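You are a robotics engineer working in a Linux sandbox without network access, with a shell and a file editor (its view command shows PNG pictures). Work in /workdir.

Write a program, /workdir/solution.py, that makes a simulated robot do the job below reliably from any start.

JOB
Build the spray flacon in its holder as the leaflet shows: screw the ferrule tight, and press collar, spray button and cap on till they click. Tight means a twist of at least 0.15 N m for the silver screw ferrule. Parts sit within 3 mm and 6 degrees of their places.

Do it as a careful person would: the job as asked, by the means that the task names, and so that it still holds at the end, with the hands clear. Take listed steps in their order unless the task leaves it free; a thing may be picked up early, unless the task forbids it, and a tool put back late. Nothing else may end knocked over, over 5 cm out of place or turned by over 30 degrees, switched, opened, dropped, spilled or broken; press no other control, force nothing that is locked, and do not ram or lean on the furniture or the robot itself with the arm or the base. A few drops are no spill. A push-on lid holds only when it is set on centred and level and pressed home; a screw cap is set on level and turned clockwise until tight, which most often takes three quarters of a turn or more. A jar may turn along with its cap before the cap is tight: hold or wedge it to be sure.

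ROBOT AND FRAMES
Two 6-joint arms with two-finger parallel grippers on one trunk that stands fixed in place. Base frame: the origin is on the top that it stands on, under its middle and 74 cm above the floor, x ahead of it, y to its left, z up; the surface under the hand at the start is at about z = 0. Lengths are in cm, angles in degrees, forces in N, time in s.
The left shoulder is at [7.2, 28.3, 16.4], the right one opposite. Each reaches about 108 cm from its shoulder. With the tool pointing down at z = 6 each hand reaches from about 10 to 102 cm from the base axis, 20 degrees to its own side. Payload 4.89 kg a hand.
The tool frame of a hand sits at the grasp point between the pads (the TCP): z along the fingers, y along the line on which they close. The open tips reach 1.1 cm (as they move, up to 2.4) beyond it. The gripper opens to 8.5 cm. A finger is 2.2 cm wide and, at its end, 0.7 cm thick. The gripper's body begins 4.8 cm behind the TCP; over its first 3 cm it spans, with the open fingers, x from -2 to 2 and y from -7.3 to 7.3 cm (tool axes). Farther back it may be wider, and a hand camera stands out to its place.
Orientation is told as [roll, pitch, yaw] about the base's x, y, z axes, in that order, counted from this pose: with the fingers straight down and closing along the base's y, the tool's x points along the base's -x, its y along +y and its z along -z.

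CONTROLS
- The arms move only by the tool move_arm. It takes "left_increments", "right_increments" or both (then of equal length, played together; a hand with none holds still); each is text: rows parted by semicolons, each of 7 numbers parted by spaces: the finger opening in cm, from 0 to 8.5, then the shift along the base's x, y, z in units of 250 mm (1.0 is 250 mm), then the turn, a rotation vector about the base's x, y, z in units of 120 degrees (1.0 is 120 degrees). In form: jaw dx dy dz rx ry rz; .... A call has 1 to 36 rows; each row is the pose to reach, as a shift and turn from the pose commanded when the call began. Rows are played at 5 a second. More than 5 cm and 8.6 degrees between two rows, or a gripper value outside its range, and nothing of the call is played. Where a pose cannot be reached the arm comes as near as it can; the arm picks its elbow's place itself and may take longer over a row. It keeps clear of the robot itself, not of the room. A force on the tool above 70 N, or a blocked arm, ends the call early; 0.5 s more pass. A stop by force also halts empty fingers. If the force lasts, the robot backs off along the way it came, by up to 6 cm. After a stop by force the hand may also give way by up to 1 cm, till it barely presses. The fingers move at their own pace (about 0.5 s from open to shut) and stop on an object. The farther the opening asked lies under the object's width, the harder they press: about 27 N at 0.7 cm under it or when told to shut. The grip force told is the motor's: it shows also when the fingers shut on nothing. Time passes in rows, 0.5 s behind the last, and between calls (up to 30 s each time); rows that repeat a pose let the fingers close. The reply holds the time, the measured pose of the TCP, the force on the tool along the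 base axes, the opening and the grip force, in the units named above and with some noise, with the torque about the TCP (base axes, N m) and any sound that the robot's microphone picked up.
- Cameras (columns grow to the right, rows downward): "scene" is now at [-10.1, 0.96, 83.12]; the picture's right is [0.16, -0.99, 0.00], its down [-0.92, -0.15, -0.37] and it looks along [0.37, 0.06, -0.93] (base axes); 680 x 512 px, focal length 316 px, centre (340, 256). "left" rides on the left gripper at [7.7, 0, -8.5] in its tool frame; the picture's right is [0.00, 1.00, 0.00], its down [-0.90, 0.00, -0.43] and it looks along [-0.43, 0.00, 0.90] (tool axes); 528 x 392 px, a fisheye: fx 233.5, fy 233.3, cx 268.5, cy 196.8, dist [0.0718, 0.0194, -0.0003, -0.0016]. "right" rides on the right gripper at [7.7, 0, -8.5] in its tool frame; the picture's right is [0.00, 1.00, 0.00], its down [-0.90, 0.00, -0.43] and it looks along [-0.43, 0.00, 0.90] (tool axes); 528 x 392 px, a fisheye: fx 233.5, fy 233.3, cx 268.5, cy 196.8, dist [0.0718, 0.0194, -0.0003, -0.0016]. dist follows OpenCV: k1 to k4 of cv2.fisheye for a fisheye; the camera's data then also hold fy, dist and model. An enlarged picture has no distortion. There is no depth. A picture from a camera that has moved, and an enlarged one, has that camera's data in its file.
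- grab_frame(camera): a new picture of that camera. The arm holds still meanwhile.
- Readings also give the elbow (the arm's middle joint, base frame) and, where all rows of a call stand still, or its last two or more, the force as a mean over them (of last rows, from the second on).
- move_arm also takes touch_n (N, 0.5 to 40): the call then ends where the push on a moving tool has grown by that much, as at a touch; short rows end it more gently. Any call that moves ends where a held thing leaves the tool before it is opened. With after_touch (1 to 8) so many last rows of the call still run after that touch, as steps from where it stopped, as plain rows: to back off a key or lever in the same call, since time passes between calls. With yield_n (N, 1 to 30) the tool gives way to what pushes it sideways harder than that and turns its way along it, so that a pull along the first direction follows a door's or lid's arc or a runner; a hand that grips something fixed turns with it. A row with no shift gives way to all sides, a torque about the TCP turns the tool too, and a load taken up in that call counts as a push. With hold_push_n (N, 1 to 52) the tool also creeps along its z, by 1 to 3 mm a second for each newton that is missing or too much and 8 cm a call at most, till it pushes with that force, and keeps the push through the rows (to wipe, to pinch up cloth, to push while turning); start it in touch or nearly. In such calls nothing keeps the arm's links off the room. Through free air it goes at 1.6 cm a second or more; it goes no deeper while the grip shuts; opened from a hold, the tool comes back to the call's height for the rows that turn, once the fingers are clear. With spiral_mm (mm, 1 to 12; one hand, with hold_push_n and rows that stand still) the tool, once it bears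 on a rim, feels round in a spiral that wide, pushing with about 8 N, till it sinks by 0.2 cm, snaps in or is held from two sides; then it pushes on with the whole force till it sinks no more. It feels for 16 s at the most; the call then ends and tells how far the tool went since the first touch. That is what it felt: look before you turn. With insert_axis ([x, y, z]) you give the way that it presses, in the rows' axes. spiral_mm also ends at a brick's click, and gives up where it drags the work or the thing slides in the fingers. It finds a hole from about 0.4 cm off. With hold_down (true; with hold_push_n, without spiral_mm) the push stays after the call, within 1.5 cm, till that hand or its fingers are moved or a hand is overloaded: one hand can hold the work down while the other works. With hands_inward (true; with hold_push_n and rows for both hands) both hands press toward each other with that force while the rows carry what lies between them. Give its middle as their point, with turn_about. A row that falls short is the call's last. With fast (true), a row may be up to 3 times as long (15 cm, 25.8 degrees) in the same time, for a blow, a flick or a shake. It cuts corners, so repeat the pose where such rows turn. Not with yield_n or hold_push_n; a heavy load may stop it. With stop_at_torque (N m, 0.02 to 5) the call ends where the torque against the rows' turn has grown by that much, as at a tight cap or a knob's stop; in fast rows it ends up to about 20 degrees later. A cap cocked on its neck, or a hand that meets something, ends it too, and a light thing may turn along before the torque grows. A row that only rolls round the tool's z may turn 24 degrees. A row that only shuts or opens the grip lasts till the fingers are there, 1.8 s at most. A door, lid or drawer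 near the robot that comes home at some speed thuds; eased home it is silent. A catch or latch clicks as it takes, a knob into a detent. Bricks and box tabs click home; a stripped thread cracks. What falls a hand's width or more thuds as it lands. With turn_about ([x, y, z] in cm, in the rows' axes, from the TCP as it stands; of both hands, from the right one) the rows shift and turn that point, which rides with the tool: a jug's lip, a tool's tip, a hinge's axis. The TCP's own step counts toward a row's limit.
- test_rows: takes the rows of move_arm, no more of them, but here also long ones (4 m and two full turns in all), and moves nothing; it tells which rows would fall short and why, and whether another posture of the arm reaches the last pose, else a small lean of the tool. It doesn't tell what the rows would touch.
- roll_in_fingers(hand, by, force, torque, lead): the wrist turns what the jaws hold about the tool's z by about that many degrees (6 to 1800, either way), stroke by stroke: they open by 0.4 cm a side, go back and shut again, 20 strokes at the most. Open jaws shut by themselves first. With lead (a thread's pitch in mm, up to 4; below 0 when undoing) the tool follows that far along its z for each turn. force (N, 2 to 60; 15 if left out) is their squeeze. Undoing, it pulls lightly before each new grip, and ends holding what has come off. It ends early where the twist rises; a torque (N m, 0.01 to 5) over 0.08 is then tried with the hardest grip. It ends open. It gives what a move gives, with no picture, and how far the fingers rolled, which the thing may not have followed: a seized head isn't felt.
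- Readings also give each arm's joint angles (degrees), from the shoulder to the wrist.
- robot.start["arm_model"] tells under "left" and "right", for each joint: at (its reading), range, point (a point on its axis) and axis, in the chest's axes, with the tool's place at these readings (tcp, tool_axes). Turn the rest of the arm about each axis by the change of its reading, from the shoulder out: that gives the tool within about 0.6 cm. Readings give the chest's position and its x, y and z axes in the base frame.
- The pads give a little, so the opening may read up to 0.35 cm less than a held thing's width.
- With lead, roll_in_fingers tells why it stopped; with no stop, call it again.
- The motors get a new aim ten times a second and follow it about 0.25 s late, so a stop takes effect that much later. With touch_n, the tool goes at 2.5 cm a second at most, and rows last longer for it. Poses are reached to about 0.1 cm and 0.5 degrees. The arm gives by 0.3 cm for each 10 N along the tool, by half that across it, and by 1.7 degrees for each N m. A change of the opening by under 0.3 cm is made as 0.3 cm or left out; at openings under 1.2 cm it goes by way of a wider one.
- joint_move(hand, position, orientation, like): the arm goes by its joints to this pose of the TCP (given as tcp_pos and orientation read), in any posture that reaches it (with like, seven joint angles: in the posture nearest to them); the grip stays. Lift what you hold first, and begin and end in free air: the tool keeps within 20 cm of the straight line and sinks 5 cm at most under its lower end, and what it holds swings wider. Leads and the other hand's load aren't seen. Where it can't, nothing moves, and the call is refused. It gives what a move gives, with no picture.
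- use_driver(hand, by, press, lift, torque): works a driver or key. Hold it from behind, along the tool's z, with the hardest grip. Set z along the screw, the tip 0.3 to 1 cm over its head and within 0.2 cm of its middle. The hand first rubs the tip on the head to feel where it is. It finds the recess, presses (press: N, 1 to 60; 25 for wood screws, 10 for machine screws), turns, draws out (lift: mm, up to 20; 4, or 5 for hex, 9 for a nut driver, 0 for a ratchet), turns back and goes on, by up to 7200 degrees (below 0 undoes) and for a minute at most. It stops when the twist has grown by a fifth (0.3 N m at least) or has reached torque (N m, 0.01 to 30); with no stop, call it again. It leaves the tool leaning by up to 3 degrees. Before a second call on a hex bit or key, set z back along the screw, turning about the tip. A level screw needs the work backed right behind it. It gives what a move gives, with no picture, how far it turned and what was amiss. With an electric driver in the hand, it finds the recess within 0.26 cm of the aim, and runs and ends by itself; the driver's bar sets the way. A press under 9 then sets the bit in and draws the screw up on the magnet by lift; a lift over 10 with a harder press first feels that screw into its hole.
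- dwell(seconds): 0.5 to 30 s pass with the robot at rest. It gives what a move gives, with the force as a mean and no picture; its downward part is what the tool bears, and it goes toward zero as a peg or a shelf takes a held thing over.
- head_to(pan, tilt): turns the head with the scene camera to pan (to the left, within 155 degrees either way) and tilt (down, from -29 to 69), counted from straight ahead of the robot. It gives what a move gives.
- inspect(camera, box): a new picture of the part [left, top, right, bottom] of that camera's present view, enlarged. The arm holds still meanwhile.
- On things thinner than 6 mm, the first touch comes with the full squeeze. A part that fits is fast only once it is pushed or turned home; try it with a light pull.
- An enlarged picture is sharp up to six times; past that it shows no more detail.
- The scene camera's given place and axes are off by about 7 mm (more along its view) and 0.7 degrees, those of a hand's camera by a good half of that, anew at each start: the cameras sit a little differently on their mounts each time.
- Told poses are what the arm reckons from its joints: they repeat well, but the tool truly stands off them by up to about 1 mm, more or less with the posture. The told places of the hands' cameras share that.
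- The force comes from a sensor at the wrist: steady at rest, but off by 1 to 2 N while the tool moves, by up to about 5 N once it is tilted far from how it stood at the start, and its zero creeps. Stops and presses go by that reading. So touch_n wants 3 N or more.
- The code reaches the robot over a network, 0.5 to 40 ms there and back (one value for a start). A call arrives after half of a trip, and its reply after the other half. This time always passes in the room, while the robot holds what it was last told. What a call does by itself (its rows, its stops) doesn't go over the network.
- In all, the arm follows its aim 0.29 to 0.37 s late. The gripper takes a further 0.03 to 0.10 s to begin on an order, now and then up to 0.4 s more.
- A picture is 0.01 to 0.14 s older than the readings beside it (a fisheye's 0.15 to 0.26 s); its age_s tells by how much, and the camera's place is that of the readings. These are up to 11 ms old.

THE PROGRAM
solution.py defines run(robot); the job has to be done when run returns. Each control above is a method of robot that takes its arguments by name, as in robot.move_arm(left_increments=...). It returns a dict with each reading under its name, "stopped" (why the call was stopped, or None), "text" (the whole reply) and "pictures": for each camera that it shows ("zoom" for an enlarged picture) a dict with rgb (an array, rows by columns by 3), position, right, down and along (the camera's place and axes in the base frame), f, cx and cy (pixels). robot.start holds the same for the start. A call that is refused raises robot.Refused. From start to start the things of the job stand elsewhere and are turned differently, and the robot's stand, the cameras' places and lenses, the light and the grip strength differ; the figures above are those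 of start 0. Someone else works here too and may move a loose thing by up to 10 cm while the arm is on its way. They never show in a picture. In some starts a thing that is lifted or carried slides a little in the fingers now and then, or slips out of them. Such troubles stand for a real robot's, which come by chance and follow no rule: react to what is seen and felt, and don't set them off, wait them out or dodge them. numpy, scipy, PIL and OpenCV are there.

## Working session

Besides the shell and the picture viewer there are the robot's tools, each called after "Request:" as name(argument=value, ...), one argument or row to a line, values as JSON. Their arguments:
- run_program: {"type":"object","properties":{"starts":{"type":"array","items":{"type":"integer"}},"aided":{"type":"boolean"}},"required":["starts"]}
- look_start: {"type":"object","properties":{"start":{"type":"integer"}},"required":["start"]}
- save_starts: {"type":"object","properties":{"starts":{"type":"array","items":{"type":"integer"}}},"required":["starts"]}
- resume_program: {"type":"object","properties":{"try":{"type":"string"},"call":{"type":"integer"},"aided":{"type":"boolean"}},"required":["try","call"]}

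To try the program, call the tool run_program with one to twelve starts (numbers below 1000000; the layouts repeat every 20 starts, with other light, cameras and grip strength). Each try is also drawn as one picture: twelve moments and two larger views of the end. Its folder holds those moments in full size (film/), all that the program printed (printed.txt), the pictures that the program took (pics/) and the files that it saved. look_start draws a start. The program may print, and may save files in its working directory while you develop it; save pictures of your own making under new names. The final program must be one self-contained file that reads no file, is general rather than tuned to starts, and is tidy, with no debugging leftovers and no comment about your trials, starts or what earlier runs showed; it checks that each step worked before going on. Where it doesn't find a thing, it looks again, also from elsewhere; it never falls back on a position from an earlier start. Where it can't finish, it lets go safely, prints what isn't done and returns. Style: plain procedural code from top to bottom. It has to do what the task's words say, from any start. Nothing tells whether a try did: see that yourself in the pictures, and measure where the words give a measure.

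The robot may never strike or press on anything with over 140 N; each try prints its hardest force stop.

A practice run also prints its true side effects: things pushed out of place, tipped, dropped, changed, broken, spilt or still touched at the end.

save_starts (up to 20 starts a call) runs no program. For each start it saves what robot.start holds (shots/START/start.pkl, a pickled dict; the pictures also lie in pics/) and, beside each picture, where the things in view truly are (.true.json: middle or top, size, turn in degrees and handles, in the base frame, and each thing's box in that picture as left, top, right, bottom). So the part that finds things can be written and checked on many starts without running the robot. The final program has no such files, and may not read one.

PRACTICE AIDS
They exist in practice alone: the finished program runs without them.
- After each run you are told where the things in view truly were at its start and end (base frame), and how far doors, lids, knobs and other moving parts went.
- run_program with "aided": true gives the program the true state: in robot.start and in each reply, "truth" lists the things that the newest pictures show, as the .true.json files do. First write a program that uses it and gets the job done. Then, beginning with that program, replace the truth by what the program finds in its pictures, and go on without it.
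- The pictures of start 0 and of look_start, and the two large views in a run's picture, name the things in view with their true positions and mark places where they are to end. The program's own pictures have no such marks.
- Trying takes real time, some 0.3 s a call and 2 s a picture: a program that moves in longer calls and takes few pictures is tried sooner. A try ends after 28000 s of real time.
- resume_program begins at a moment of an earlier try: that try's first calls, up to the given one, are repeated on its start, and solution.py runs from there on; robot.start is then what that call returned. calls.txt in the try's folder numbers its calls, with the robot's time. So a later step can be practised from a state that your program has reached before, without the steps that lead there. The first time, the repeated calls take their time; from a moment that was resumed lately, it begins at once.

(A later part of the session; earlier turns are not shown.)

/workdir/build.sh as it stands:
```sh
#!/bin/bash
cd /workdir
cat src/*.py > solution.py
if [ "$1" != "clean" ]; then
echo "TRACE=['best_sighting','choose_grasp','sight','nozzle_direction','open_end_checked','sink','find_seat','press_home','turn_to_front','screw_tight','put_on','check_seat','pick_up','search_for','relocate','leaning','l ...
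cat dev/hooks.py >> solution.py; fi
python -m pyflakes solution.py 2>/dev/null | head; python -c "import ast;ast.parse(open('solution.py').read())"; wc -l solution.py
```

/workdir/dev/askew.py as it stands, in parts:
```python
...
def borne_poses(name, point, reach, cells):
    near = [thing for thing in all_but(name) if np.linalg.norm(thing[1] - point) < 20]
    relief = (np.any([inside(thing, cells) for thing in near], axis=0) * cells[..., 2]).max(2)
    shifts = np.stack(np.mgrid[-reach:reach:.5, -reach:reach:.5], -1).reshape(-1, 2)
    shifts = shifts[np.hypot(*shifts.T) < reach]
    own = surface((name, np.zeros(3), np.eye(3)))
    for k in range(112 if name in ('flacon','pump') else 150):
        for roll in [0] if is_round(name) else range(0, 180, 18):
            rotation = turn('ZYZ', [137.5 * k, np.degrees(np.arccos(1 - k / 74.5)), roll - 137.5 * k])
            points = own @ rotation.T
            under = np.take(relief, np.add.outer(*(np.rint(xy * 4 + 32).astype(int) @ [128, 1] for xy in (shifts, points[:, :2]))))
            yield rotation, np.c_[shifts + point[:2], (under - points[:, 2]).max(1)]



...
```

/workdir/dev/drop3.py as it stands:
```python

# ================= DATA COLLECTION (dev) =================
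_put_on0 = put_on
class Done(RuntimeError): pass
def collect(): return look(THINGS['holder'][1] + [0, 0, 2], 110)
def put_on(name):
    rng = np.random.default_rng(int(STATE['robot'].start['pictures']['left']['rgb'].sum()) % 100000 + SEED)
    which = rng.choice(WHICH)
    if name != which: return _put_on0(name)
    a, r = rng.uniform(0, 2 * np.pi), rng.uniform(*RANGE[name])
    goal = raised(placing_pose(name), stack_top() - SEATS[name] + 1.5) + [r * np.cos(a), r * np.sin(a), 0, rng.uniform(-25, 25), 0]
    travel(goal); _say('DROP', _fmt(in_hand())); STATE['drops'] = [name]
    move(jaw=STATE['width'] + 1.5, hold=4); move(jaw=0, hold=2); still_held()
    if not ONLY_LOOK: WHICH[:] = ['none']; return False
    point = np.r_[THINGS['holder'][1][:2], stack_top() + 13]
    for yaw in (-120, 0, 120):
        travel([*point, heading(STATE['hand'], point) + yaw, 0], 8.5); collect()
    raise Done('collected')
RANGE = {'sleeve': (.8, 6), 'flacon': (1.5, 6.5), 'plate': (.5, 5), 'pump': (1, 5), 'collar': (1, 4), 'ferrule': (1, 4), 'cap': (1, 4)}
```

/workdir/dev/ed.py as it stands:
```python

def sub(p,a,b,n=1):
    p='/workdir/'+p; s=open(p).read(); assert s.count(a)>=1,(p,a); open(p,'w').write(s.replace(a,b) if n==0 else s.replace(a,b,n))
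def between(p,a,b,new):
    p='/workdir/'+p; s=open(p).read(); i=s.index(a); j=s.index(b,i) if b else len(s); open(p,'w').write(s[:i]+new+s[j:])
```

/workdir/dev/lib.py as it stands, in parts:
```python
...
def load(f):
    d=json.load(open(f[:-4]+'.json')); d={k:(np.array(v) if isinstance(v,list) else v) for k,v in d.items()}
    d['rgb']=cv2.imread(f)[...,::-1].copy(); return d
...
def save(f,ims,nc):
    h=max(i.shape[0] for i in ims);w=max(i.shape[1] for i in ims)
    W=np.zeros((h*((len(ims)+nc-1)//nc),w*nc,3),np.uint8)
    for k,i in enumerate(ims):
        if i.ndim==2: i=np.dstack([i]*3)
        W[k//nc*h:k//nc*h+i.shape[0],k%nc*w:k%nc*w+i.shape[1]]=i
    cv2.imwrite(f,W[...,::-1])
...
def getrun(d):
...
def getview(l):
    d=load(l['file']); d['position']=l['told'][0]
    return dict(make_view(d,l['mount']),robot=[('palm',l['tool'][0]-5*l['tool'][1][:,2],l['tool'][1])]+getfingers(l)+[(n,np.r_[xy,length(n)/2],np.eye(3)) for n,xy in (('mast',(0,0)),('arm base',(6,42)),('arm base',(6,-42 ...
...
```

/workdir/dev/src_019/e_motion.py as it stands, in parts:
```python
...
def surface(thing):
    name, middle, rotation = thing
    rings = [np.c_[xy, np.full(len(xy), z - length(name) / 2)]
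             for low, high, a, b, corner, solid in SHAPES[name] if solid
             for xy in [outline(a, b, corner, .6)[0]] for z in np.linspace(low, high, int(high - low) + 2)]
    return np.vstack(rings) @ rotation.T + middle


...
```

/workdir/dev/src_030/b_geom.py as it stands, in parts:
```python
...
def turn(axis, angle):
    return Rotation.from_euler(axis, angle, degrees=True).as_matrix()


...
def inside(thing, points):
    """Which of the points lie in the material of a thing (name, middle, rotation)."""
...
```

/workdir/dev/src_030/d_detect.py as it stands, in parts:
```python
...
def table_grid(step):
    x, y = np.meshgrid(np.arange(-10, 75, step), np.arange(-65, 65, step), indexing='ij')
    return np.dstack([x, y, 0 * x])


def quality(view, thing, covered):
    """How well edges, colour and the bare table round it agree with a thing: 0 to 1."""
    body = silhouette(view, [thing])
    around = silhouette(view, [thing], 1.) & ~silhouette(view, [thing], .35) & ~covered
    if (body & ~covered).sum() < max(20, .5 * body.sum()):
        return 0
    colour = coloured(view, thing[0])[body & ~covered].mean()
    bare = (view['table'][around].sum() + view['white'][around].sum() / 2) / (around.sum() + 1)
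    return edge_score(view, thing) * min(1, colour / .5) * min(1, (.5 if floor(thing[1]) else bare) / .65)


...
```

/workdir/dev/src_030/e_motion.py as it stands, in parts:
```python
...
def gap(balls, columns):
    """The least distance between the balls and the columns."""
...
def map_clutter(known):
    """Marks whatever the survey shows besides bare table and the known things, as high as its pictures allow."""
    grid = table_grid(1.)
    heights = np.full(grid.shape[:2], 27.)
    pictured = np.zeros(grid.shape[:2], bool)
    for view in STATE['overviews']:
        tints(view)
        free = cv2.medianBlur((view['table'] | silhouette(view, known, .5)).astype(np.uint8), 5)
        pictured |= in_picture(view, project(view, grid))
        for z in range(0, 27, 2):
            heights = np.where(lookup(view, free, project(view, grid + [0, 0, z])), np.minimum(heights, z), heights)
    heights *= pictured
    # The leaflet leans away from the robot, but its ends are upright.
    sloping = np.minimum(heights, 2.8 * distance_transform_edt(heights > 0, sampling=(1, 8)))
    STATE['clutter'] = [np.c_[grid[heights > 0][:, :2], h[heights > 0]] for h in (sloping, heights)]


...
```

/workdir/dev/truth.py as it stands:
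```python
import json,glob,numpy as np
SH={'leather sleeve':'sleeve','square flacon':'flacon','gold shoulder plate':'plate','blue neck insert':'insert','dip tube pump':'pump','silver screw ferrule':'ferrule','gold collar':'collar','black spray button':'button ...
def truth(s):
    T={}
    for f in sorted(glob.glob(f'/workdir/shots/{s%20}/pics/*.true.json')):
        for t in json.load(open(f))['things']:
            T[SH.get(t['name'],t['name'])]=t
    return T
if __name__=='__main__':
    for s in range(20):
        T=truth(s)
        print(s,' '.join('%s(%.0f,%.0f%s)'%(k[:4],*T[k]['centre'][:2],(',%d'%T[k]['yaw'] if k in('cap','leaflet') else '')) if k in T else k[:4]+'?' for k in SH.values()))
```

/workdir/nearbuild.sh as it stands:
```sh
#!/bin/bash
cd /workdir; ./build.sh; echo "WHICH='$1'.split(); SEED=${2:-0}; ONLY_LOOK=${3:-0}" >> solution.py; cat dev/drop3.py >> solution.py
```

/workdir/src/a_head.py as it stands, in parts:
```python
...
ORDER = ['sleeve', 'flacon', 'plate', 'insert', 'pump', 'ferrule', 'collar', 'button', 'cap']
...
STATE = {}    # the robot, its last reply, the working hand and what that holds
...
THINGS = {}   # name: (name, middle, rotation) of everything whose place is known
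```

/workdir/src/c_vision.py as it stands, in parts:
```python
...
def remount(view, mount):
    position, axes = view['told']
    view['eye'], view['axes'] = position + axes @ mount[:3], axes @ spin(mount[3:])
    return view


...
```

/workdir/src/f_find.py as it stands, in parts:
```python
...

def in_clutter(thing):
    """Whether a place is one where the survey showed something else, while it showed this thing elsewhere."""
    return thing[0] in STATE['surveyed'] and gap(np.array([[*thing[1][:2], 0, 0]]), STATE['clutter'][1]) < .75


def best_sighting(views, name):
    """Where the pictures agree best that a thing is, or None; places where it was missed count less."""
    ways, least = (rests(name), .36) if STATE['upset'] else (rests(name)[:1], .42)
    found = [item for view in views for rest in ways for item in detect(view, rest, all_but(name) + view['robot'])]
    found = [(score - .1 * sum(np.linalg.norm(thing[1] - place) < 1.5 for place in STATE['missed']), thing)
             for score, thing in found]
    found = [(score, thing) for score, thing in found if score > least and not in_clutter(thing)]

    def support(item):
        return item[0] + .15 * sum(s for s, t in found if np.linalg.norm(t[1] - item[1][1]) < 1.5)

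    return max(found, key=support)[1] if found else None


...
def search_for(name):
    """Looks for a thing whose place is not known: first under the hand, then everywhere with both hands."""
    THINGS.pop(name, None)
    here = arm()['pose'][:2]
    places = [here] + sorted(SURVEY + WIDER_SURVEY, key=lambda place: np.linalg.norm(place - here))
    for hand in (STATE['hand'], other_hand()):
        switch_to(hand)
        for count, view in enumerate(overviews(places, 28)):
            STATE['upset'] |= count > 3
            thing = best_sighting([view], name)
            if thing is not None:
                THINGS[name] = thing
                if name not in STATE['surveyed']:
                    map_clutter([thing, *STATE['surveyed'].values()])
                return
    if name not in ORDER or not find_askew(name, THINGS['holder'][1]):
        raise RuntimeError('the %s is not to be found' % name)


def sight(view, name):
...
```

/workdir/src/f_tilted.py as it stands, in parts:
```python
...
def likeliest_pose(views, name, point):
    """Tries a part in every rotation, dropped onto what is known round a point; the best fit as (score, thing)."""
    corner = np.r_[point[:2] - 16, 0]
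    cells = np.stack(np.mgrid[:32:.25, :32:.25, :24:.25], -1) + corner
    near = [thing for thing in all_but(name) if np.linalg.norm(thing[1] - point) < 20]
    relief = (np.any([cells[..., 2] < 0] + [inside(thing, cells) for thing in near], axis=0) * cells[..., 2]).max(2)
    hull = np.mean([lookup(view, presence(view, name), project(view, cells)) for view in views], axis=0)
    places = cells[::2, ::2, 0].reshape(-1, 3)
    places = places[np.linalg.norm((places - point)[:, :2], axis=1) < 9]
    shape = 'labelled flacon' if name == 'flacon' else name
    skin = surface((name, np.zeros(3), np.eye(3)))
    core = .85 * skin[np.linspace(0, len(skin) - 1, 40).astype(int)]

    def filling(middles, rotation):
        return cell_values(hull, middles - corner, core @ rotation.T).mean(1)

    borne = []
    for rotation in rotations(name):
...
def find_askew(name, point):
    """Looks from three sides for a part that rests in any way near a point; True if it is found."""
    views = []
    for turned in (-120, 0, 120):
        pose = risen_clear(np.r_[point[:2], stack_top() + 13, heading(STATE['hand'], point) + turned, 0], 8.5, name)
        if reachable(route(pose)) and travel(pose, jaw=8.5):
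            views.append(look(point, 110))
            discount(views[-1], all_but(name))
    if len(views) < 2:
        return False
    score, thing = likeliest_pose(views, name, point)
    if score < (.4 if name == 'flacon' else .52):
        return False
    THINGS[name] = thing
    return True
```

```bash
cd /workdir; for s in 206 216; do echo == $s; awk '/DROP/{f=1} f' runs/032_start$s/trace.txt | grep -v "best_sighting.*None\|look #.*overviews\|refine" | grep -v "mv .*{} *\[" | cut -c1-230 | head -60; done
```

```text
== 206
 113.2 DROP flacon@[38.28 -5.33 10.36] y90.4 t0.1
 114.7    mv l  {'jaw': 4.7}  [38.29, -5.27, 12.73] [0.3, 0.0, -89.2] F [0.1, -0.8, -0.6] T 0.02 w 4.73 0.0 
 116.2    mv l  {'jaw': 0}  [38.28, -5.27, 12.72] [0.3, 0.0, -89.2] F [0.2, -0.6, -0.6] T 0.02 w 0.0 23.9 
The flacon has slipped out of the fingers.
 134.7 best_sighting ((view), flacon) -> flacon@[43.99  4.01  2.4 ] y128.8 t90.0
 134.7 search_for (flacon) -> None
 134.7 choose_grasp (flacon@[43.99  4.01  2.4 ] y128.8 t90.0) -> ([ 44.13   3.85   3.51 -51.18   0.  ], 3.20)
 140.1 look #23 approach ('dip tube pump', [47.0, 10.5, 5.8], 0)
 140.1 likeliest_rest (view, flacon@[43.99  4.01  2.4 ] y128.8 t90.0, [..]) -> flacon@[46.56  3.97  1.6 ] y90.6 t90.0
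 140.1 sight (view, flacon) -> (0.00, flacon@[46.56  3.97  1.6 ] y90.6 t90.0)
 146.7 look #24 approach ('dip tube pump', [47.0, 10.5, 5.8], 0)
 146.7 likeliest_rest (view, flacon@[43.99  4.01  2.4 ] y128.8 t90.0, [..]) -> flacon@[41.52  4.51  2.4 ] y-5.2 t90.0
 146.7 sight (view, flacon) -> (0.00, flacon@[41.52  4.51  2.4 ] y-5.2 t90.0)
 146.7    unreachable left [  44.13    3.85   18.3  -171.18    0.  ]
 146.7 leaning (flacon@[43.99  4.01  2.4 ] y128.8 t90.0) -> True
 146.7    unreachable left [  43.99    4.01   17.35 -150.66    0.  ]
 154.7 look #25 find_askew
 158.9 look #26 find_askew
 158.9 likeliest_pose ((view, view), flacon, [43.99  4.01  2.4 ]) -> (0.40, flacon@[51.75  0.72  4.31] y-91.7 t128.3)
 213.9 best_sighting ((view), flacon) -> flacon@[43.95  4.07  2.4 ] y128.8 t90.0
 213.9 search_for (flacon) -> None
 213.9 choose_grasp (flacon@[43.95  4.07  2.4 ] y128.8 t90.0) -> ([ 44.09   3.91   3.51 -51.16   0.  ], 3.20)
 218.8 look #37 approach ('dip tube pump', [47.0, 10.5, 5.8], 0)
 218.8 likeliest_rest (view, flacon@[43.95  4.07  2.4 ] y128.8 t90.0, [..]) -> flacon@[46.55  3.95  1.6 ] y93.1 t90.0
 218.8 sight (view, flacon) -> (0.00, flacon@[46.55  3.95  1.6 ] y93.1 t90.0)
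 225.2 look #38 approach ('dip tube pump', [47.0, 10.5, 5.8], 0)
 225.2 likeliest_rest (view, flacon@[43.95  4.07  2.4 ] y128.8 t90.0, [..]) -> flacon@[41.59  4.5   2.4 ] y-5.0 t90.0
 225.2 sight (view, flacon) -> (0.00, flacon@[41.59  4.5   2.4 ] y-5.0 t90.0)
 225.2    unreachable left [  44.09    3.91   18.3  -171.16    0.  ]
 225.2 leaning (flacon@[43.95  4.07  2.4 ] y128.8 t90.0) -> True
 225.2    unreachable left [  43.95    4.07   17.35 -150.62    0.  ]
 232.8 look #39 find_askew
 237.1 look #40 find_askew
 237.1 likeliest_pose ((view, view), flacon, [43.95  4.07  2.4 ]) -> (0.37, flacon@[51.72  0.62  4.33] y-91.3 t123.8)
 314.3    mv l [ 38. -36.  40.   0.   0.] {} STOP [37.99, -35.9, 28.91] [-0.4, 0.0, 0.2] F [0.2, -0.8, -0.4] T 0.01 w 8.47 0.0 ['left hand out of reach, approached as far as the arm can: row 1 (row 1: joint 3 at its end (1 is at t
 383.6 best_sighting ((view), flacon) -> flacon@[54.38 57.79  1.6 ] y128.0 t90.0
 383.6 search_for (flacon) -> None
 386.3    mv r [38. 36. 40.  0.  0.] {} STOP [37.98, 35.85, 28.93] [0.2, -0.1, 0.2] F [0.9, 0.1, -1.3] T 0.0 w 8.53 0.0 ['right hand out of reach, approached as far as the arm can: row 1 (row 1: joint 3 at its end (1 is at the sho
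 400.2 choose_grasp (flacon@[54.38 57.79  1.6 ] y128.0 t90.0) -> ([ 54.51  57.62   2.51 -52.     0.  ], 4.80)
 404.1 look #69 approach ('blue hose coupling', [42.9, 56.5, 0.8], 90)
 404.1 likeliest_rest (view, flacon@[54.38 57.79  1.6 ] y128.0 t90.0, [..]) -> flacon@[53.45 58.61  4.5 ] y-0.4 t0.0
 404.1 sight (view, flacon) -> (0.13, flacon@[53.45 58.61  4.5 ] y-0.4 t0.0)
 412.4 look #70 approach ('blue hose coupling', [42.9, 56.5, 0.8], 90)
 412.4 likeliest_rest (view, flacon@[54.38 57.79  1.6 ] y128.0 t90.0, [..]) -> flacon@[52.55 56.66  2.4 ] y89.8 t90.0
 412.4 best_sighting ((view), flacon) -> flacon@[69.21 57.54  2.4 ] y-89.2 t90.0
 412.4 likeliest_rest (view, flacon@[69.21 57.54  2.4 ] y-89.2 t90.0, [..]) -> flacon@[69.21 57.6   2.4 ] y-88.8 t90.0
 412.4 sight (view, flacon) -> (0.35, flacon@[69.21 57.6   2.4 ] y-88.8 t90.0)
 422.7 look #71 approach ('blue hose coupling', [42.9, 56.5, 0.8], 90)
 422.7 likeliest_rest (view, flacon@[54.38 57.79  1.6 ] y128.0 t90.0, [..]) -> flacon@[56.37 56.    4.5 ] y86.8 t0.0
 422.7 sight (view, flacon) -> (0.00, flacon@[56.37 56.    4.5 ] y86.8 t0.0)
 422.7 leaning (flacon@[54.38 57.79  1.6 ] y128.0 t90.0) -> False
 422.7 choose_grasp (flacon@[69.21 57.6   2.4 ] y-88.8 t90.0) -> ([69.2  57.81  3.51 91.21  0.  ], 3.20)
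 429.2    mv l [69.2  57.81 18.3  91.21  0.  ] {} STOP [64.77, 58.71, 26.99] [-1.9, 1.3, 112.7] F [-1.2, -1.0, 0.5] T 0.03 w 3.67 0.1 ['stopped in row 15 (left hand): the force on the tool passed its limit at 118 N (the readings a
 429.2 look #72 approach ('blue hose coupling', [42.9, 56.5, 0.8], 90)
 429.2 likeliest_rest (view, flacon@[69.21 57.6   2.4 ] y-88.8 t90.0, [..]) -> flacon@[72.23 58.95  1.6 ] y179.9 t90.0
 429.2 sight (view, flacon) -> (0.00, flacon@[72.23 58.95  1.6 ] y179.9 t90.0)
 429.2    unreachable left [  64.77   58.71   26.99 -127.3     0.  ]
 436.2 look #73 approach ('blue hose coupling', [42.9, 56.5, 0.8], 90)
 436.2 likeliest_rest (view, flacon@[69.21 57.6   2.4 ] y-88.8 t90.0, [..]) -> flacon@[72.16 55.76  1.6 ] y-179.5 t90.0
 436.2 sight (view, flacon) -> (0.17, flacon@[72.16 55.76  1.6 ] y-179.5 t90.0)
== 216
 112.5 DROP flacon@[ 38.4  -11.65  10.31] y85.6 t0.2
 114.0    mv l  {'jaw': 4.7}  [38.39, -11.62, 12.6] [0.1, -0.2, -93.3] F [0.2, 0.1, -0.6] T 0.01 w 4.73 0.1 
 115.7    mv l  {'jaw': 0}  [38.38, -11.62, 12.65] [0.1, -0.2, -93.2] F [0.0, -0.2, -0.6] T 0.0 w 0.0 21.2 
The flacon has slipped out of the fingers.
 178.3 best_sighting ((view), flacon) -> flacon@[58.5  11.23  2.4 ] y-126.4 t90.0
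 178.3 search_for (flacon) -> None
 178.3 choose_grasp (flacon@[58.5  11.23  2.4 ] y-126.4 t90.0) -> ([58.62 11.4   3.51 53.59  0.  ], 3.20)
 182.9 look #33 approach ('gold shoulder plate', [45.0, 6.8, 0.6], 0)
 182.9 likeliest_rest (view, flacon@[58.5  11.23  2.4 ] y-126.4 t90.0, [..]) -> flacon@[57.29 10.39  4.5 ] y9.5 t0.0
 182.9 sight (view, flacon) -> (0.08, flacon@[57.29 10.39  4.5 ] y9.5 t0.0)
 191.6 look #34 approach ('gold shoulder plate', [45.0, 6.8, 0.6], 0)
 191.6 likeliest_rest (view, flacon@[58.5  11.23  2.4 ] y-126.4 t90.0, [..]) -> flacon@[59.77  9.72  2.4 ] y153.8 t90.0
 191.6 sight (view, flacon) -> (0.16, flacon@[59.77  9.72  2.4 ] y153.8 t90.0)
 191.6 leaning (flacon@[58.5  11.23  2.4 ] y-126.4 t90.0) -> False
 213.7 best_sighting ((view), flacon) -> flacon@[ 54.78 -21.73   2.4 ] y-124.0 t90.0
 213.7 search_for (flacon) -> None
 228.7 choose_grasp (flacon@[ 54.78 -21.73   2.4 ] y-124.0 t90.0) -> ([ 54.9  -21.56   3.51  55.98   0.  ], 3.20)
 232.9 look #40 approach ('black spray button', [48.6, -14.9, 0.7], 0)
 232.9 likeliest_rest (view, flacon@[ 54.78 -21.73   2.4 ] y-124.0 t90.0, [..]) -> flacon@[ 57.05 -19.86   2.4 ] y-83.5 t90.0
 232.9 sight (view, flacon) -> (0.06, flacon@[ 57.05 -19.86   2.4 ] y-83.5 t90.0)
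 240.3 look #41 approach ('black spray button', [48.6, -14.9, 0.7], 0)
 240.3 likeliest_rest (view, flacon@[ 54.78 -21.73   2.4 ] y-124.0 t90.0, [..]) -> flacon@[ 56.38 -24.46   4.5 ] y90.0 t0.0
 240.3 sight (view, flacon) -> (0.17, flacon@[ 56.38 -24.46   4.5 ] y90.0 t0.0)
 240.3 leaning (flacon@[ 54.78 -21.73   2.4 ] y-124.0 t90.0) -> False
 270.1 best_sighting ((view), flacon) -> flacon@[54.96 24.03  2.4 ] y127.9 t90.0
 270.1 search_for (flacon) -> None
 285.9 choose_grasp (flacon@[54.96 24.03  2.4 ] y127.9 t90.0) -> ([ 55.09  23.86   3.51 127.86   0.  ], 3.20)
 290.9 look #49 approach ('red hose coupling', [42.9, 28.5, 0.8], 90)
 290.9 likeliest_rest (view, flacon@[54.96 24.03  2.4 ] y127.9 t90.0, [..]) -> flacon@[55.83 26.32  2.4 ] y22.5 t90.0
 290.9 sight (view, flacon) -> (0.06, flacon@[55.83 26.32  2.4 ] y22.5 t90.0)
 290.9    unreachable left [  55.09   23.86   20.3  -112.14    0.  ]
 298.5 look #50 approach ('red hose coupling', [42.9, 28.5, 0.8], 90)
 298.5 likeliest_rest (view, flacon@[54.96 24.03  2.4 ] y127.9 t90.0, [..]) -> flacon@[55.26 26.8   1.6 ] y179.8 t90.0
 298.5 sight (view, flacon) -> (0.27, flacon@[55.26 26.8   1.6 ] y179.8 t90.0)
 298.5 leaning (flacon@[54.96 24.03  2.4 ] y127.9 t90.0) -> False
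 298.5 choose_grasp (flacon@[55.26 26.8   1.6 ] y179.8 t90.0) -> ([ 55.09  26.8    2.65  -0.2  -25.  ], 4.80)
 303.7 look #51 approach ('red hose coupling', [42.9, 28.5, 0.8], 90)
 303.7 likeliest_rest (view, flacon@[55.26 26.8   1.6 ] y179.8 t90.0, [..]) -> flacon@[55.82 26.24  2.4 ] y179.9 t90.0
 303.7 sight (view, flacon) -> (0.28, flacon@[55.82 26.24  2.4 ] y179.9 t90.0)
 311.2 look #52 approach ('red hose coupling', [42.9, 28.5, 0.8], 90)
 311.2 likeliest_rest (view, flacon@[55.26 26.8   1.6 ] y179.8 t90.0, [..]) -> flacon@[55.56 27.09  1.6 ] y178.2 t90.0
 311.2 sight (view, flacon) -> (-0.04, flacon@[55.56 27.09  1.6 ] y178.2 t90.0)
 311.2    unreachable left [  55.09   26.8    20.7  -120.2     0.  ]
 311.2 leaning (flacon@[55.26 26.8   1.6 ] y179.8 t90.0) -> False
 311.2 choose_grasp (flacon@[55.82 26.24  2.4 ] y179.9 t90.0) -> ([ 55.57  26.24   3.41  -0.15 -25.  ], 3.20)
 319.0 look #53 approach ('red hose coupling', [42.9, 28.5, 0.8], 90)
 319.0 likeliest_rest (view, flacon@[55.82 26.24  2.4 ] y179.9 t90.0, [..]) -> flacon@[55.08 26.87  2.4 ] y0.1 t90.0
 319.0 sight (view, flacon) -> (0.33, flacon@[55.08 26.87  2.4 ] y0.1 t90.0)
 326.4 look #54 approach ('red hose coupling', [42.9, 28.5, 0.8], 90)
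 326.4 likeliest_rest (view, flacon@[55.82 26.24  2.4 ] y179.9 t90.0, [..]) -> flacon@[56.88 27.59  2.4 ] y4.3 t90.0
 326.4 sight (view, flacon) -> (0.23, flacon@[56.88 27.59  2.4 ] y4.3 t90.0)
 326.4    unreachable left [  55.57   26.24   20.3  -120.15    0.  ]
 326.4 leaning (flacon@[55.82 26.24  2.4 ] y179.9 t90.0) -> False
 326.4 leaning (flacon@[55.08 26.87  2.4 ] y0.1 t90.0) -> False
 326.4 relocate (left, flacon@[55.08 26.87  2.4 ] y0.1 t90.0, ()) -> False
 326.4 relocate (right, flacon@[55.08 26.87  2.4 ] y0.1 t90.0, ()) -> False
 326.4 choose_grasp (flacon@[55.08 26.87  2.4 ] y0.1 t90.0) -> ([ 54.4   26.87   3.41   0.11 -25.  ], 3.20)
 338.1    mv l [ 54.4   26.87   8.71   0.11 -25.  ] {} STOP [54.43, 26.94, 9.18] [1.1, -25.3, -0.3] F [-2.5, 1.8, 11.9] T 0.09 w 6.41 4.0 
 340.1    mv l [ 54.4   26.87   8.71   0.11 -25.  ] {} STOP [54.47, 26.98, 9.14] [0.6, -25.3, 0.1] F [-2.1, 5.7, 21.5] T 0.06 w 6.55 8.5 
 341.0    mv l [ 54.47  26.98  12.14   0.1  -25.  ] {} STOP [54.37, 26.8, 11.16] [-1.7, -24.4, 0.5] F [-0.8, -0.5, -1.3] T 0.03 w 6.24 0.1 
```

```bash
cd /workdir && grep -n "likeliest_pose\|find_askew" runs/032_start2{06,16}/trace.txt | cut -c1-200; tail -12 runs/032_start216/trace.txt | cut -c1-250; cat > dev/t52.py <<'E'
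exec(open('/workdir/dev/lib.py').read())
ims=[]
L=getrun('032_start206'); idx=[i for i,l in enumerate(L) if l['who']=='find_askew'][-3:]
for i in idx:
    v=getview(L[i]); ims.append(cv2.resize(v['rgb'],(520,520)))
for run,pts in (('032_start206',[(44,4),(54.4,57.8),(69,57.5)]),('032_start216',[(58.5,11.2),(54.8,-21.7),(55,24)])):
    c=pickle.load(open(glob.glob('/workdir/runs/'+run+'*')[0]+'/log.pkl','rb'))['clutter'][1]
    im=np.full((520,520,3),255,np.uint8); P=lambda x,y:(int(260-4*y),int(340-4*x))
    for x,y,h in c: cv2.circle(im,P(x,y),2,(int(255-9*h),)*3,-1)
    for x,y in pts: cv2.circle(im,P(x,y),5,(255,0,0),-1)
    cv2.circle(im,P(0,0),5,(0,0,255),-1)
    ims.append(im)
ims.append(cv2.resize(load('/workdir/runs/032_start216/pics/000_scene.png')['rgb'],(520,392)))
save('/workdir/pics/show.png',ims,3)
E
python dev/t52.py
```

```text
runs/032_start206/trace.txt:121: 154.7 look #25 find_askew
runs/032_start206/trace.txt:123: 158.9 look #26 find_askew
runs/032_start206/trace.txt:124: 158.9 likeliest_pose ((view, view), flacon, [43.99  4.01  2.4 ]) -> (0.40, flacon@[51.75  0.72  4.31] y-91.7 t128.3)
runs/032_start206/trace.txt:171: 232.8 look #39 find_askew
runs/032_start206/trace.txt:173: 237.1 look #40 find_askew
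runs/032_start206/trace.txt:174: 237.1 likeliest_pose ((view, view), flacon, [43.95  4.07  2.4 ]) -> (0.37, flacon@[51.72  0.62  4.33] y-91.3 t123.8)
runs/032_start206/trace.txt:328: 477.2 look #81 find_askew
runs/032_start206/trace.txt:330: 481.7 look #82 find_askew
runs/032_start206/trace.txt:332: 486.1 look #83 find_askew
runs/032_start206/trace.txt:333: 486.1 likeliest_pose ((view, view, view), flacon, [44.25 -3.11  2.4 ]) -> (0.38, flacon@[52.41 -0.37  3.08] y-87.6 t89.1)
runs/032_start206/trace.txt:548: 820.1 look #146 find_askew
runs/032_start206/trace.txt:550: 824.3 look #147 find_askew
runs/032_start206/trace.txt:552: 828.6 look #148 find_askew
runs/032_start206/trace.txt:553: 828.6 likeliest_pose ((view, view, view), flacon, [37.97 -3.47  1.18]) -> (0.31, flacon@[37.6  -3.15  6.97] y97.3 t16.6)
 773.9 look #73 approach ('red hose coupling', [42.9, 28.5, 0.8], 90)
 773.9 likeliest_rest (view, flacon@[55.06 25.43  1.6 ] y129.6 t90.0, [..]) -> flacon@[55.48 27.88  2.4 ] y-177.4 t90.0
 773.9 best_sighting ((view), flacon) -> None
 773.9 sight (view, flacon) -> (0.25, flacon@[55.48 27.88  2.4 ] y-177.4 t90.0)
 773.9 leaning (flacon@[55.06 25.43  1.6 ] y129.6 t90.0) -> False
 778.7    mv l [55.49 24.91 40.   69.58  0.  ] {}  [55.47, 24.9, 40.01] [0.0, -0.1, 69.4] F [-0.1, -0.4, -0.7] T -0.04 w 6.16 0.0 
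 784.6    mv l [-19.95  86.75  40.   135.     0.  ] {}  [-19.98, 86.75, 40.0] [-0.2, 0.1, 135.1] F [0.4, -0.7, -0.6] T -0.01 w 6.16 0.1 
 789.1    mv r [ 42.5  -41.14  40.   -20.     0.  ] {}  [42.64, -41.16, 40.09] [-0.2, 0.2, -20.0] F [0.8, -1.7, 0.1] T 0.02 w 8.51 0.0 
 789.1    unreachable right [ 54.46  26.94   3.11 178.71  50.  ]
Stopped: the flacon is out of reach.
 791.2    mv r [ 42.5  -41.14  48.   -20.     0.  ] {}  [42.52, -41.19, 48.02] [0.1, 0.1, -20.1] F [0.5, -0.8, -0.4] T 0.01 w 8.51 0.0 
Not mounted: flacon, plate, insert, pump, ferrule, collar, button, cap.
```

View /workdir/pics/show.png

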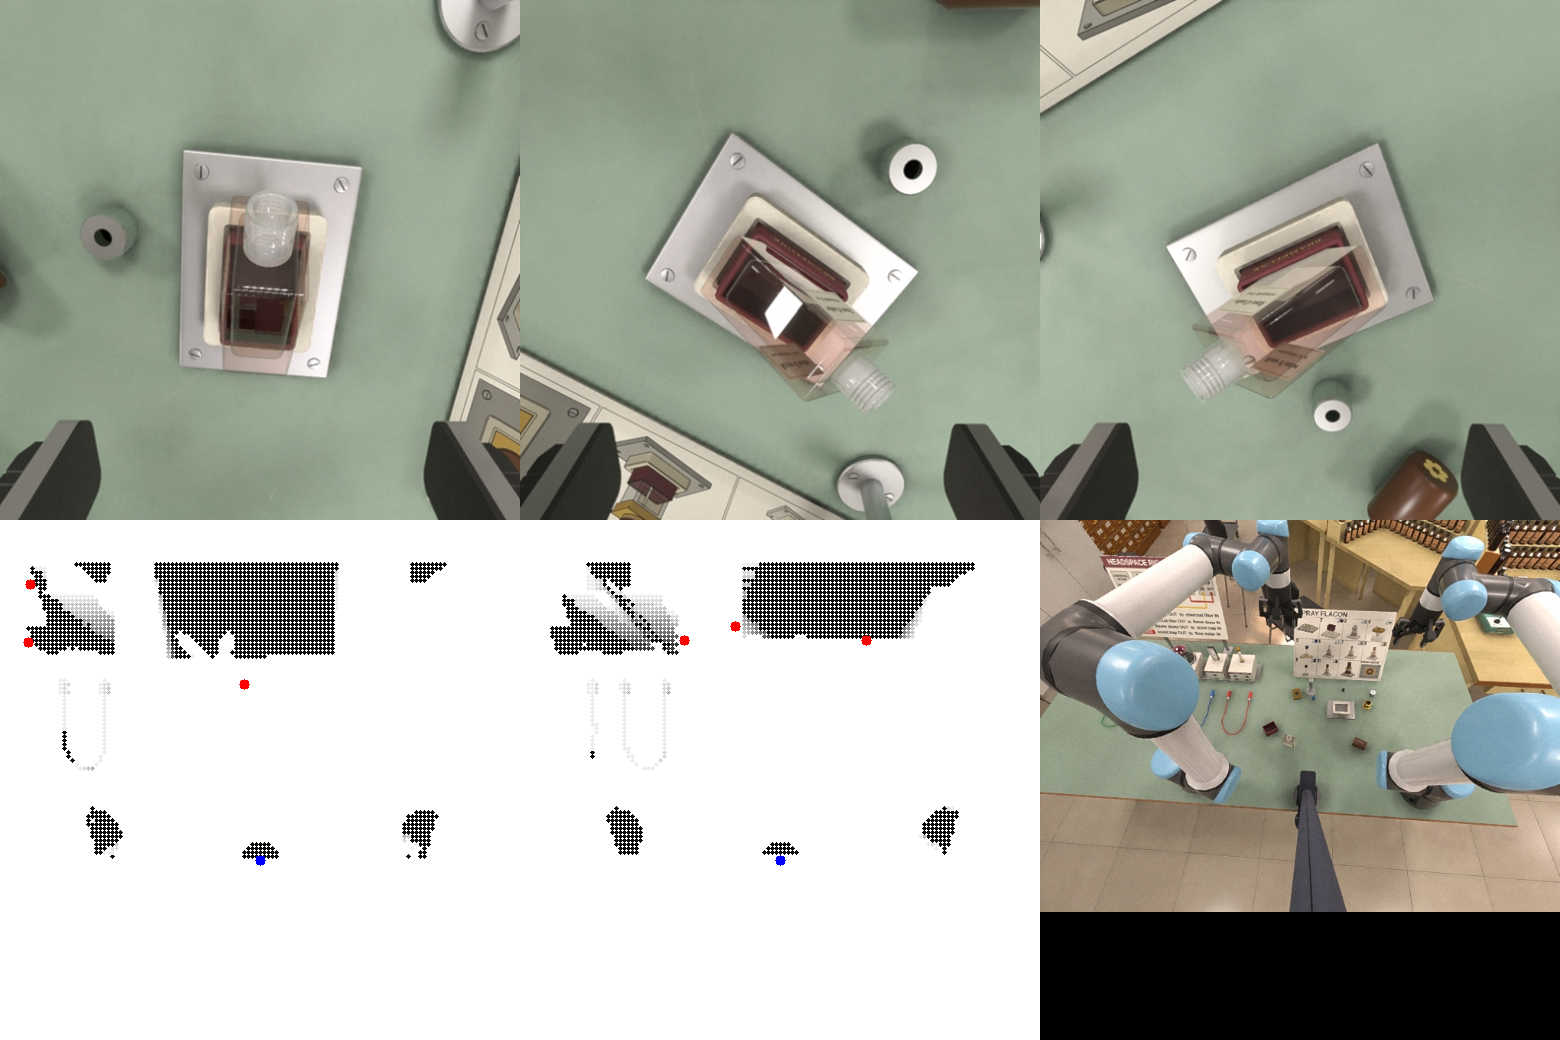

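```bash
cd /workdir && python - <<'E'
exec(open('dev/ed.py').read())
between('src/f_find.py',"def in_clutter(thing):","def best_sighting","")
sub('src/f_find.py',"    found = [(score, thing) for score, thing in found if score > least and not in_clutter(thing)]\n","    found = [(score, thing) for score, thing in found if score > least]\n")
sub('src/f_find.py',"""                return
    if name not in ORDER or not find_askew(name, THINGS['holder'][1]):
        raise RuntimeError('the %s is not to be found' % name)
""","""                return
            if count == 4 and name in ORDER and find_askew(name, THINGS['holder'][1]):
                return
    raise RuntimeError('the %s is not to be found' % name)
""")
sub('src/d_detect.py','''def quality(view, thing, covered):''','''def ruled_out(thing):
    """Whether the survey showed a part elsewhere, and here something else or, far from there, nothing at all."""
    name, middle, _ = thing
    if name not in STATE['surveyed']:
        return False
    pictured, cluttered = STATE['table map']
    cells = np.rint(surface(thing) - table_grid(1.)[0, 0]).astype(int)[:, :2]
    cells = tuple(np.clip(cells, 0, np.subtract(pictured.shape, 1)).T)
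    far = np.linalg.norm(middle - STATE['surveyed'][name][1]) > 13
    return np.mean(cluttered[cells] | (far & ~pictured[cells])) > .2


def quality(view, thing, covered):''')
sub('src/d_detect.py',"max(20, .5 * body.sum()):","max(20, .5 * body.sum()) or ruled_out(thing):")
sub('src/e_motion.py',"""    heights *= pictured
""","""    heights *= pictured
    STATE['table map'] = pictured, heights > 0
""")
sub('src/f_tilted.py',"""    places = places[np.linalg.norm((places - point)[:, :2], axis=1) < 9]
""","""    places = np.array([place for place in places[np.linalg.norm((places - point)[:, :2], axis=1) < 9]
                       if gap(np.array([[*place, 0]]), STATE['clutter'][1]) > .75 or (place == corner + (16, 16, 0)).all()])
""")
E
grep -n "surveyed" src/*.py
```

```text
src/d_detect.py:71:    if name not in STATE['surveyed']:
src/d_detect.py:76:    far = np.linalg.norm(middle - STATE['surveyed'][name][1]) > 13
src/f_find.py:101:    STATE['surveyed'] = dict(THINGS)
src/f_find.py:129:                if name not in STATE['surveyed']:
src/f_find.py:130:                    map_clutter([thing, *STATE['surveyed'].values()])
src/h_build.py:229:    STATE.update(robot=robot, reply=start, held=None, width=0, clicked=False, built=[], overviews=[], surveyed={},
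```

```bash
cd /workdir && python - <<'E'
exec(open('dev/ed.py').read())
between('src/f_tilted.py',"    places = np.array([place for place","    shape = ","""    places = places[np.linalg.norm((places - point)[:, :2], axis=1) < 9]
""")
sub('src/f_tilted.py',"""for view in views], axis=0)
    places""","""for view in views], axis=0)
    hull -= mapped('cluttered', cells[:, :, :1])
    places""")
between('src/d_detect.py',"def ruled_out(thing):","def quality(",'''def mapped(kind, points):
    """Which of the points the survey has mapped as pictured, or as cluttered."""
    cells = np.clip(np.rint(points - table_grid(1.)[0, 0])[..., :2], 0, np.subtract(STATE[kind].shape, 1)).astype(int)
    return STATE[kind][cells[..., 0], cells[..., 1]]


def ruled_out(thing):
    """Whether the survey showed a part elsewhere, and here something else or, far from there, nothing at all."""
    name, middle, _ = thing
    if name not in STATE['surveyed']:
        return False
    far = np.linalg.norm(middle - STATE['surveyed'][name][1]) > 13
    return np.mean(mapped('cluttered', surface(thing)) | (far & ~mapped('pictured', surface(thing)))) > .2


''')
sub('src/e_motion.py',"    STATE['table map'] = pictured, heights > 0\n","    STATE.update(pictured=pictured, cluttered=heights > 0)\n")
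sub('src/f_tilted.py',"(.4 if name == 'flacon' else .52)","(.38 if name == 'flacon' else .52)")
E
awk 'length>120{print FILENAME": "FNR}' src/*.py; sed -n 50,110p src/f_tilted.py
cat > dev/t53.py <<'E'
# does ruled_out reject any true place that was logged, and does it reject the false ones?
exec(open('/workdir/dev/lib.py').read())
def maps(run):
    D=pickle.load(open(glob.glob('/workdir/runs/'+run+'*')[0]+'/log.pkl','rb')); L=getrun(run)
    ov=[l for l in L if l['who']=='overviews'][:4]
    first=next(l for l in L if l['who']=='approach')
    mount=[l for l in L if l['hand']=='right' and l['who']!='overviews'][-1]['mount']
    STATE['overviews']=[remount(getview(l),mount) for l in ov]; STATE['surveyed']=dict(first['things'])
    map_clutter(list(first['things'].values()))
    return L
bad=0;n=0
for d in sorted(glob.glob('/workdir/runs/02[2-8]*')+glob.glob('/workdir/runs/03[12]*')):
    run=d.split('/')[-1]
    try: L=maps(run)
    except Exception as e: print(run,'skip',e); continue
    if run in('032_start206','032_start216'):
        print(run,[(p,bool(ruled_out(('flacon',np.array(p),turn('z',y+180)@turn('y',90))))) for p,y in ((((54.4,57.8,1.6),128),((69.2,57.6,2.4),-89)) if '206' in run else (((58.5,11.2,2.4),-126),((54.8,-21.7,2.4),-124),((55,24,2.4),128),((55.3,26.8,1.6),180)))]); continue
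    for a,b in zip(L,L[1:]):
        if a['who']=='between_fingers' and len(a['built'])<9:
            name=ORDER[len(a['built'])]; t=a['things'].get(name)
            if t is not None:
                n+=1
                if ruled_out(t): bad+=1; print(run,name,t[1].round(1),'ruled out', mapped('cluttered',surface(t)).mean())
print(n,bad)
E
timeout 560 python dev/t53.py 2>&1 | tail -30
```

```text
def polish(views, thing):
    """Fits a thing that is free to shift and turn in every way to several pictures, as (score, thing)."""
    steps = np.random.default_rng(0).normal(size=(7, 200, 6)) * [.3, .3, .3, 6, 6, 6]
    for changes, blur, size in zip(steps, (.3, .3, .2, .15, .1, .1, .07), (1, .7, .5, .35, .25, .15, .1)):
        best = np.argsort(-agreement(views, thing, size * changes, blur))[:6]
        thing = shifted(thing, size * changes[best].mean(0))
    return agreement(views, thing, np.zeros((1, 6)), blur)[0], thing


def likeliest_pose(views, name, point):
    """Tries a part in every rotation, dropped onto what is known round a point; the best fit as (score, thing)."""
    corner = np.r_[point[:2] - 16, 0]
    cells = np.stack(np.mgrid[:32:.25, :32:.25, :24:.25], -1) + corner
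    near = [thing for thing in all_but(name) if np.linalg.norm(thing[1] - point) < 20]
    relief = (np.any([cells[..., 2] < 0] + [inside(thing, cells) for thing in near], axis=0) * cells[..., 2]).max(2)
    hull = np.mean([lookup(view, presence(view, name), project(view, cells)) for view in views], axis=0)
    hull -= mapped('cluttered', cells[:, :, :1])
    places = cells[::2, ::2, 0].reshape(-1, 3)
    places = places[np.linalg.norm((places - point)[:, :2], axis=1) < 9]
    shape = 'labelled flacon' if name == 'flacon' else name
    skin = surface((name, np.zeros(3), np.eye(3)))
    core = .85 * skin[np.linspace(0, len(skin) - 1, 40).astype(int)]

    def filling(middles, rotation):
        return cell_values(hull, middles - corner, core @ rotation.T).mean(1)

    borne = []
    for rotation in rotations(name):
        points = skin @ rotation.T
        middles = np.c_[places[:, :2], (cell_values(relief, places - corner, points) - points[:, 2]).max(1)]
        borne.append((rotation, middles, filling(middles, rotation)))
    least = max(fill.max() for _, _, fill in borne) - .3
    fits = []
    for rotation, middles, fill in (option for option in borne if option[2].max() > least):
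        middles, fill = middles[fill > least], fill[fill > least]
        changes = np.pad(middles - middles.mean(0), ((0, 0), (0, 3)))
        scores = fill / 2 + agreement(views, (shape, middles.mean(0), rotation), changes, .3)
        fits.append((scores.max(), (shape, middles[scores.argmax()], rotation)))
    for count in (50, 5):
        fits = [polish(views, thing) for _, thing in sorted(fits, key=lambda fit: -fit[0])[:count]]
        fits = [(score + filling(thing[1][None], thing[2])[0] / 2, thing) for score, thing in fits]
    score, thing = max(fits, key=lambda fit: fit[0])
    return score, (name, *thing[1:])


def find_askew(name, point):
    """Looks from three sides for a part that rests in any way near a point; True if it is found."""
    views = []
    for turned in (-120, 0, 120):
        pose = risen_clear(np.r_[point[:2], stack_top() + 13, heading(STATE['hand'], point) + turned, 0], 8.5, name)
        if reachable(route(pose)) and travel(pose, jaw=8.5):
            views.append(look(point, 110))
            discount(views[-1], all_but(name))
    if len(views) < 2:
        return False
    score, thing = likeliest_pose(views, name, point)
    if score < (.38 if name == 'flacon' else .52):
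        return False
    THINGS[name] = thing
032_start206 [((54.4, 57.8, 1.6), True), ((69.2, 57.6, 2.4), True)]
032_start216 [((58.5, 11.2, 2.4), False), ((54.8, -21.7, 2.4), True), ((55, 24, 2.4), True), ((55.3, 26.8, 1.6), True)]
602 0
```

```bash
cd /workdir && grep -n "likeliest_pose" runs/032_start2{04,10,11,15}/trace.txt | cut -c1-220; python - <<'E'
exec(open('dev/ed.py').read())
sub('src/f_tilted.py',"np.any([cells[..., 2] < 0] + [inside(thing, cells) for thing in near], axis=0)","np.any([inside(thing, cells) for thing in near], axis=0)")
E
./nearbuild.sh "flacon flacon sleeve sleeve plate plate plate pump collar ferrule cap" 5 0
```

```text
runs/032_start204/trace.txt:112: 145.0 likeliest_pose ((view, view, view), flacon, [21.3   4.73  1.6 ]) -> (0.64, flacon@[21.58  6.53  1.98] y-98.3 t89.6)
1758 solution.py
```

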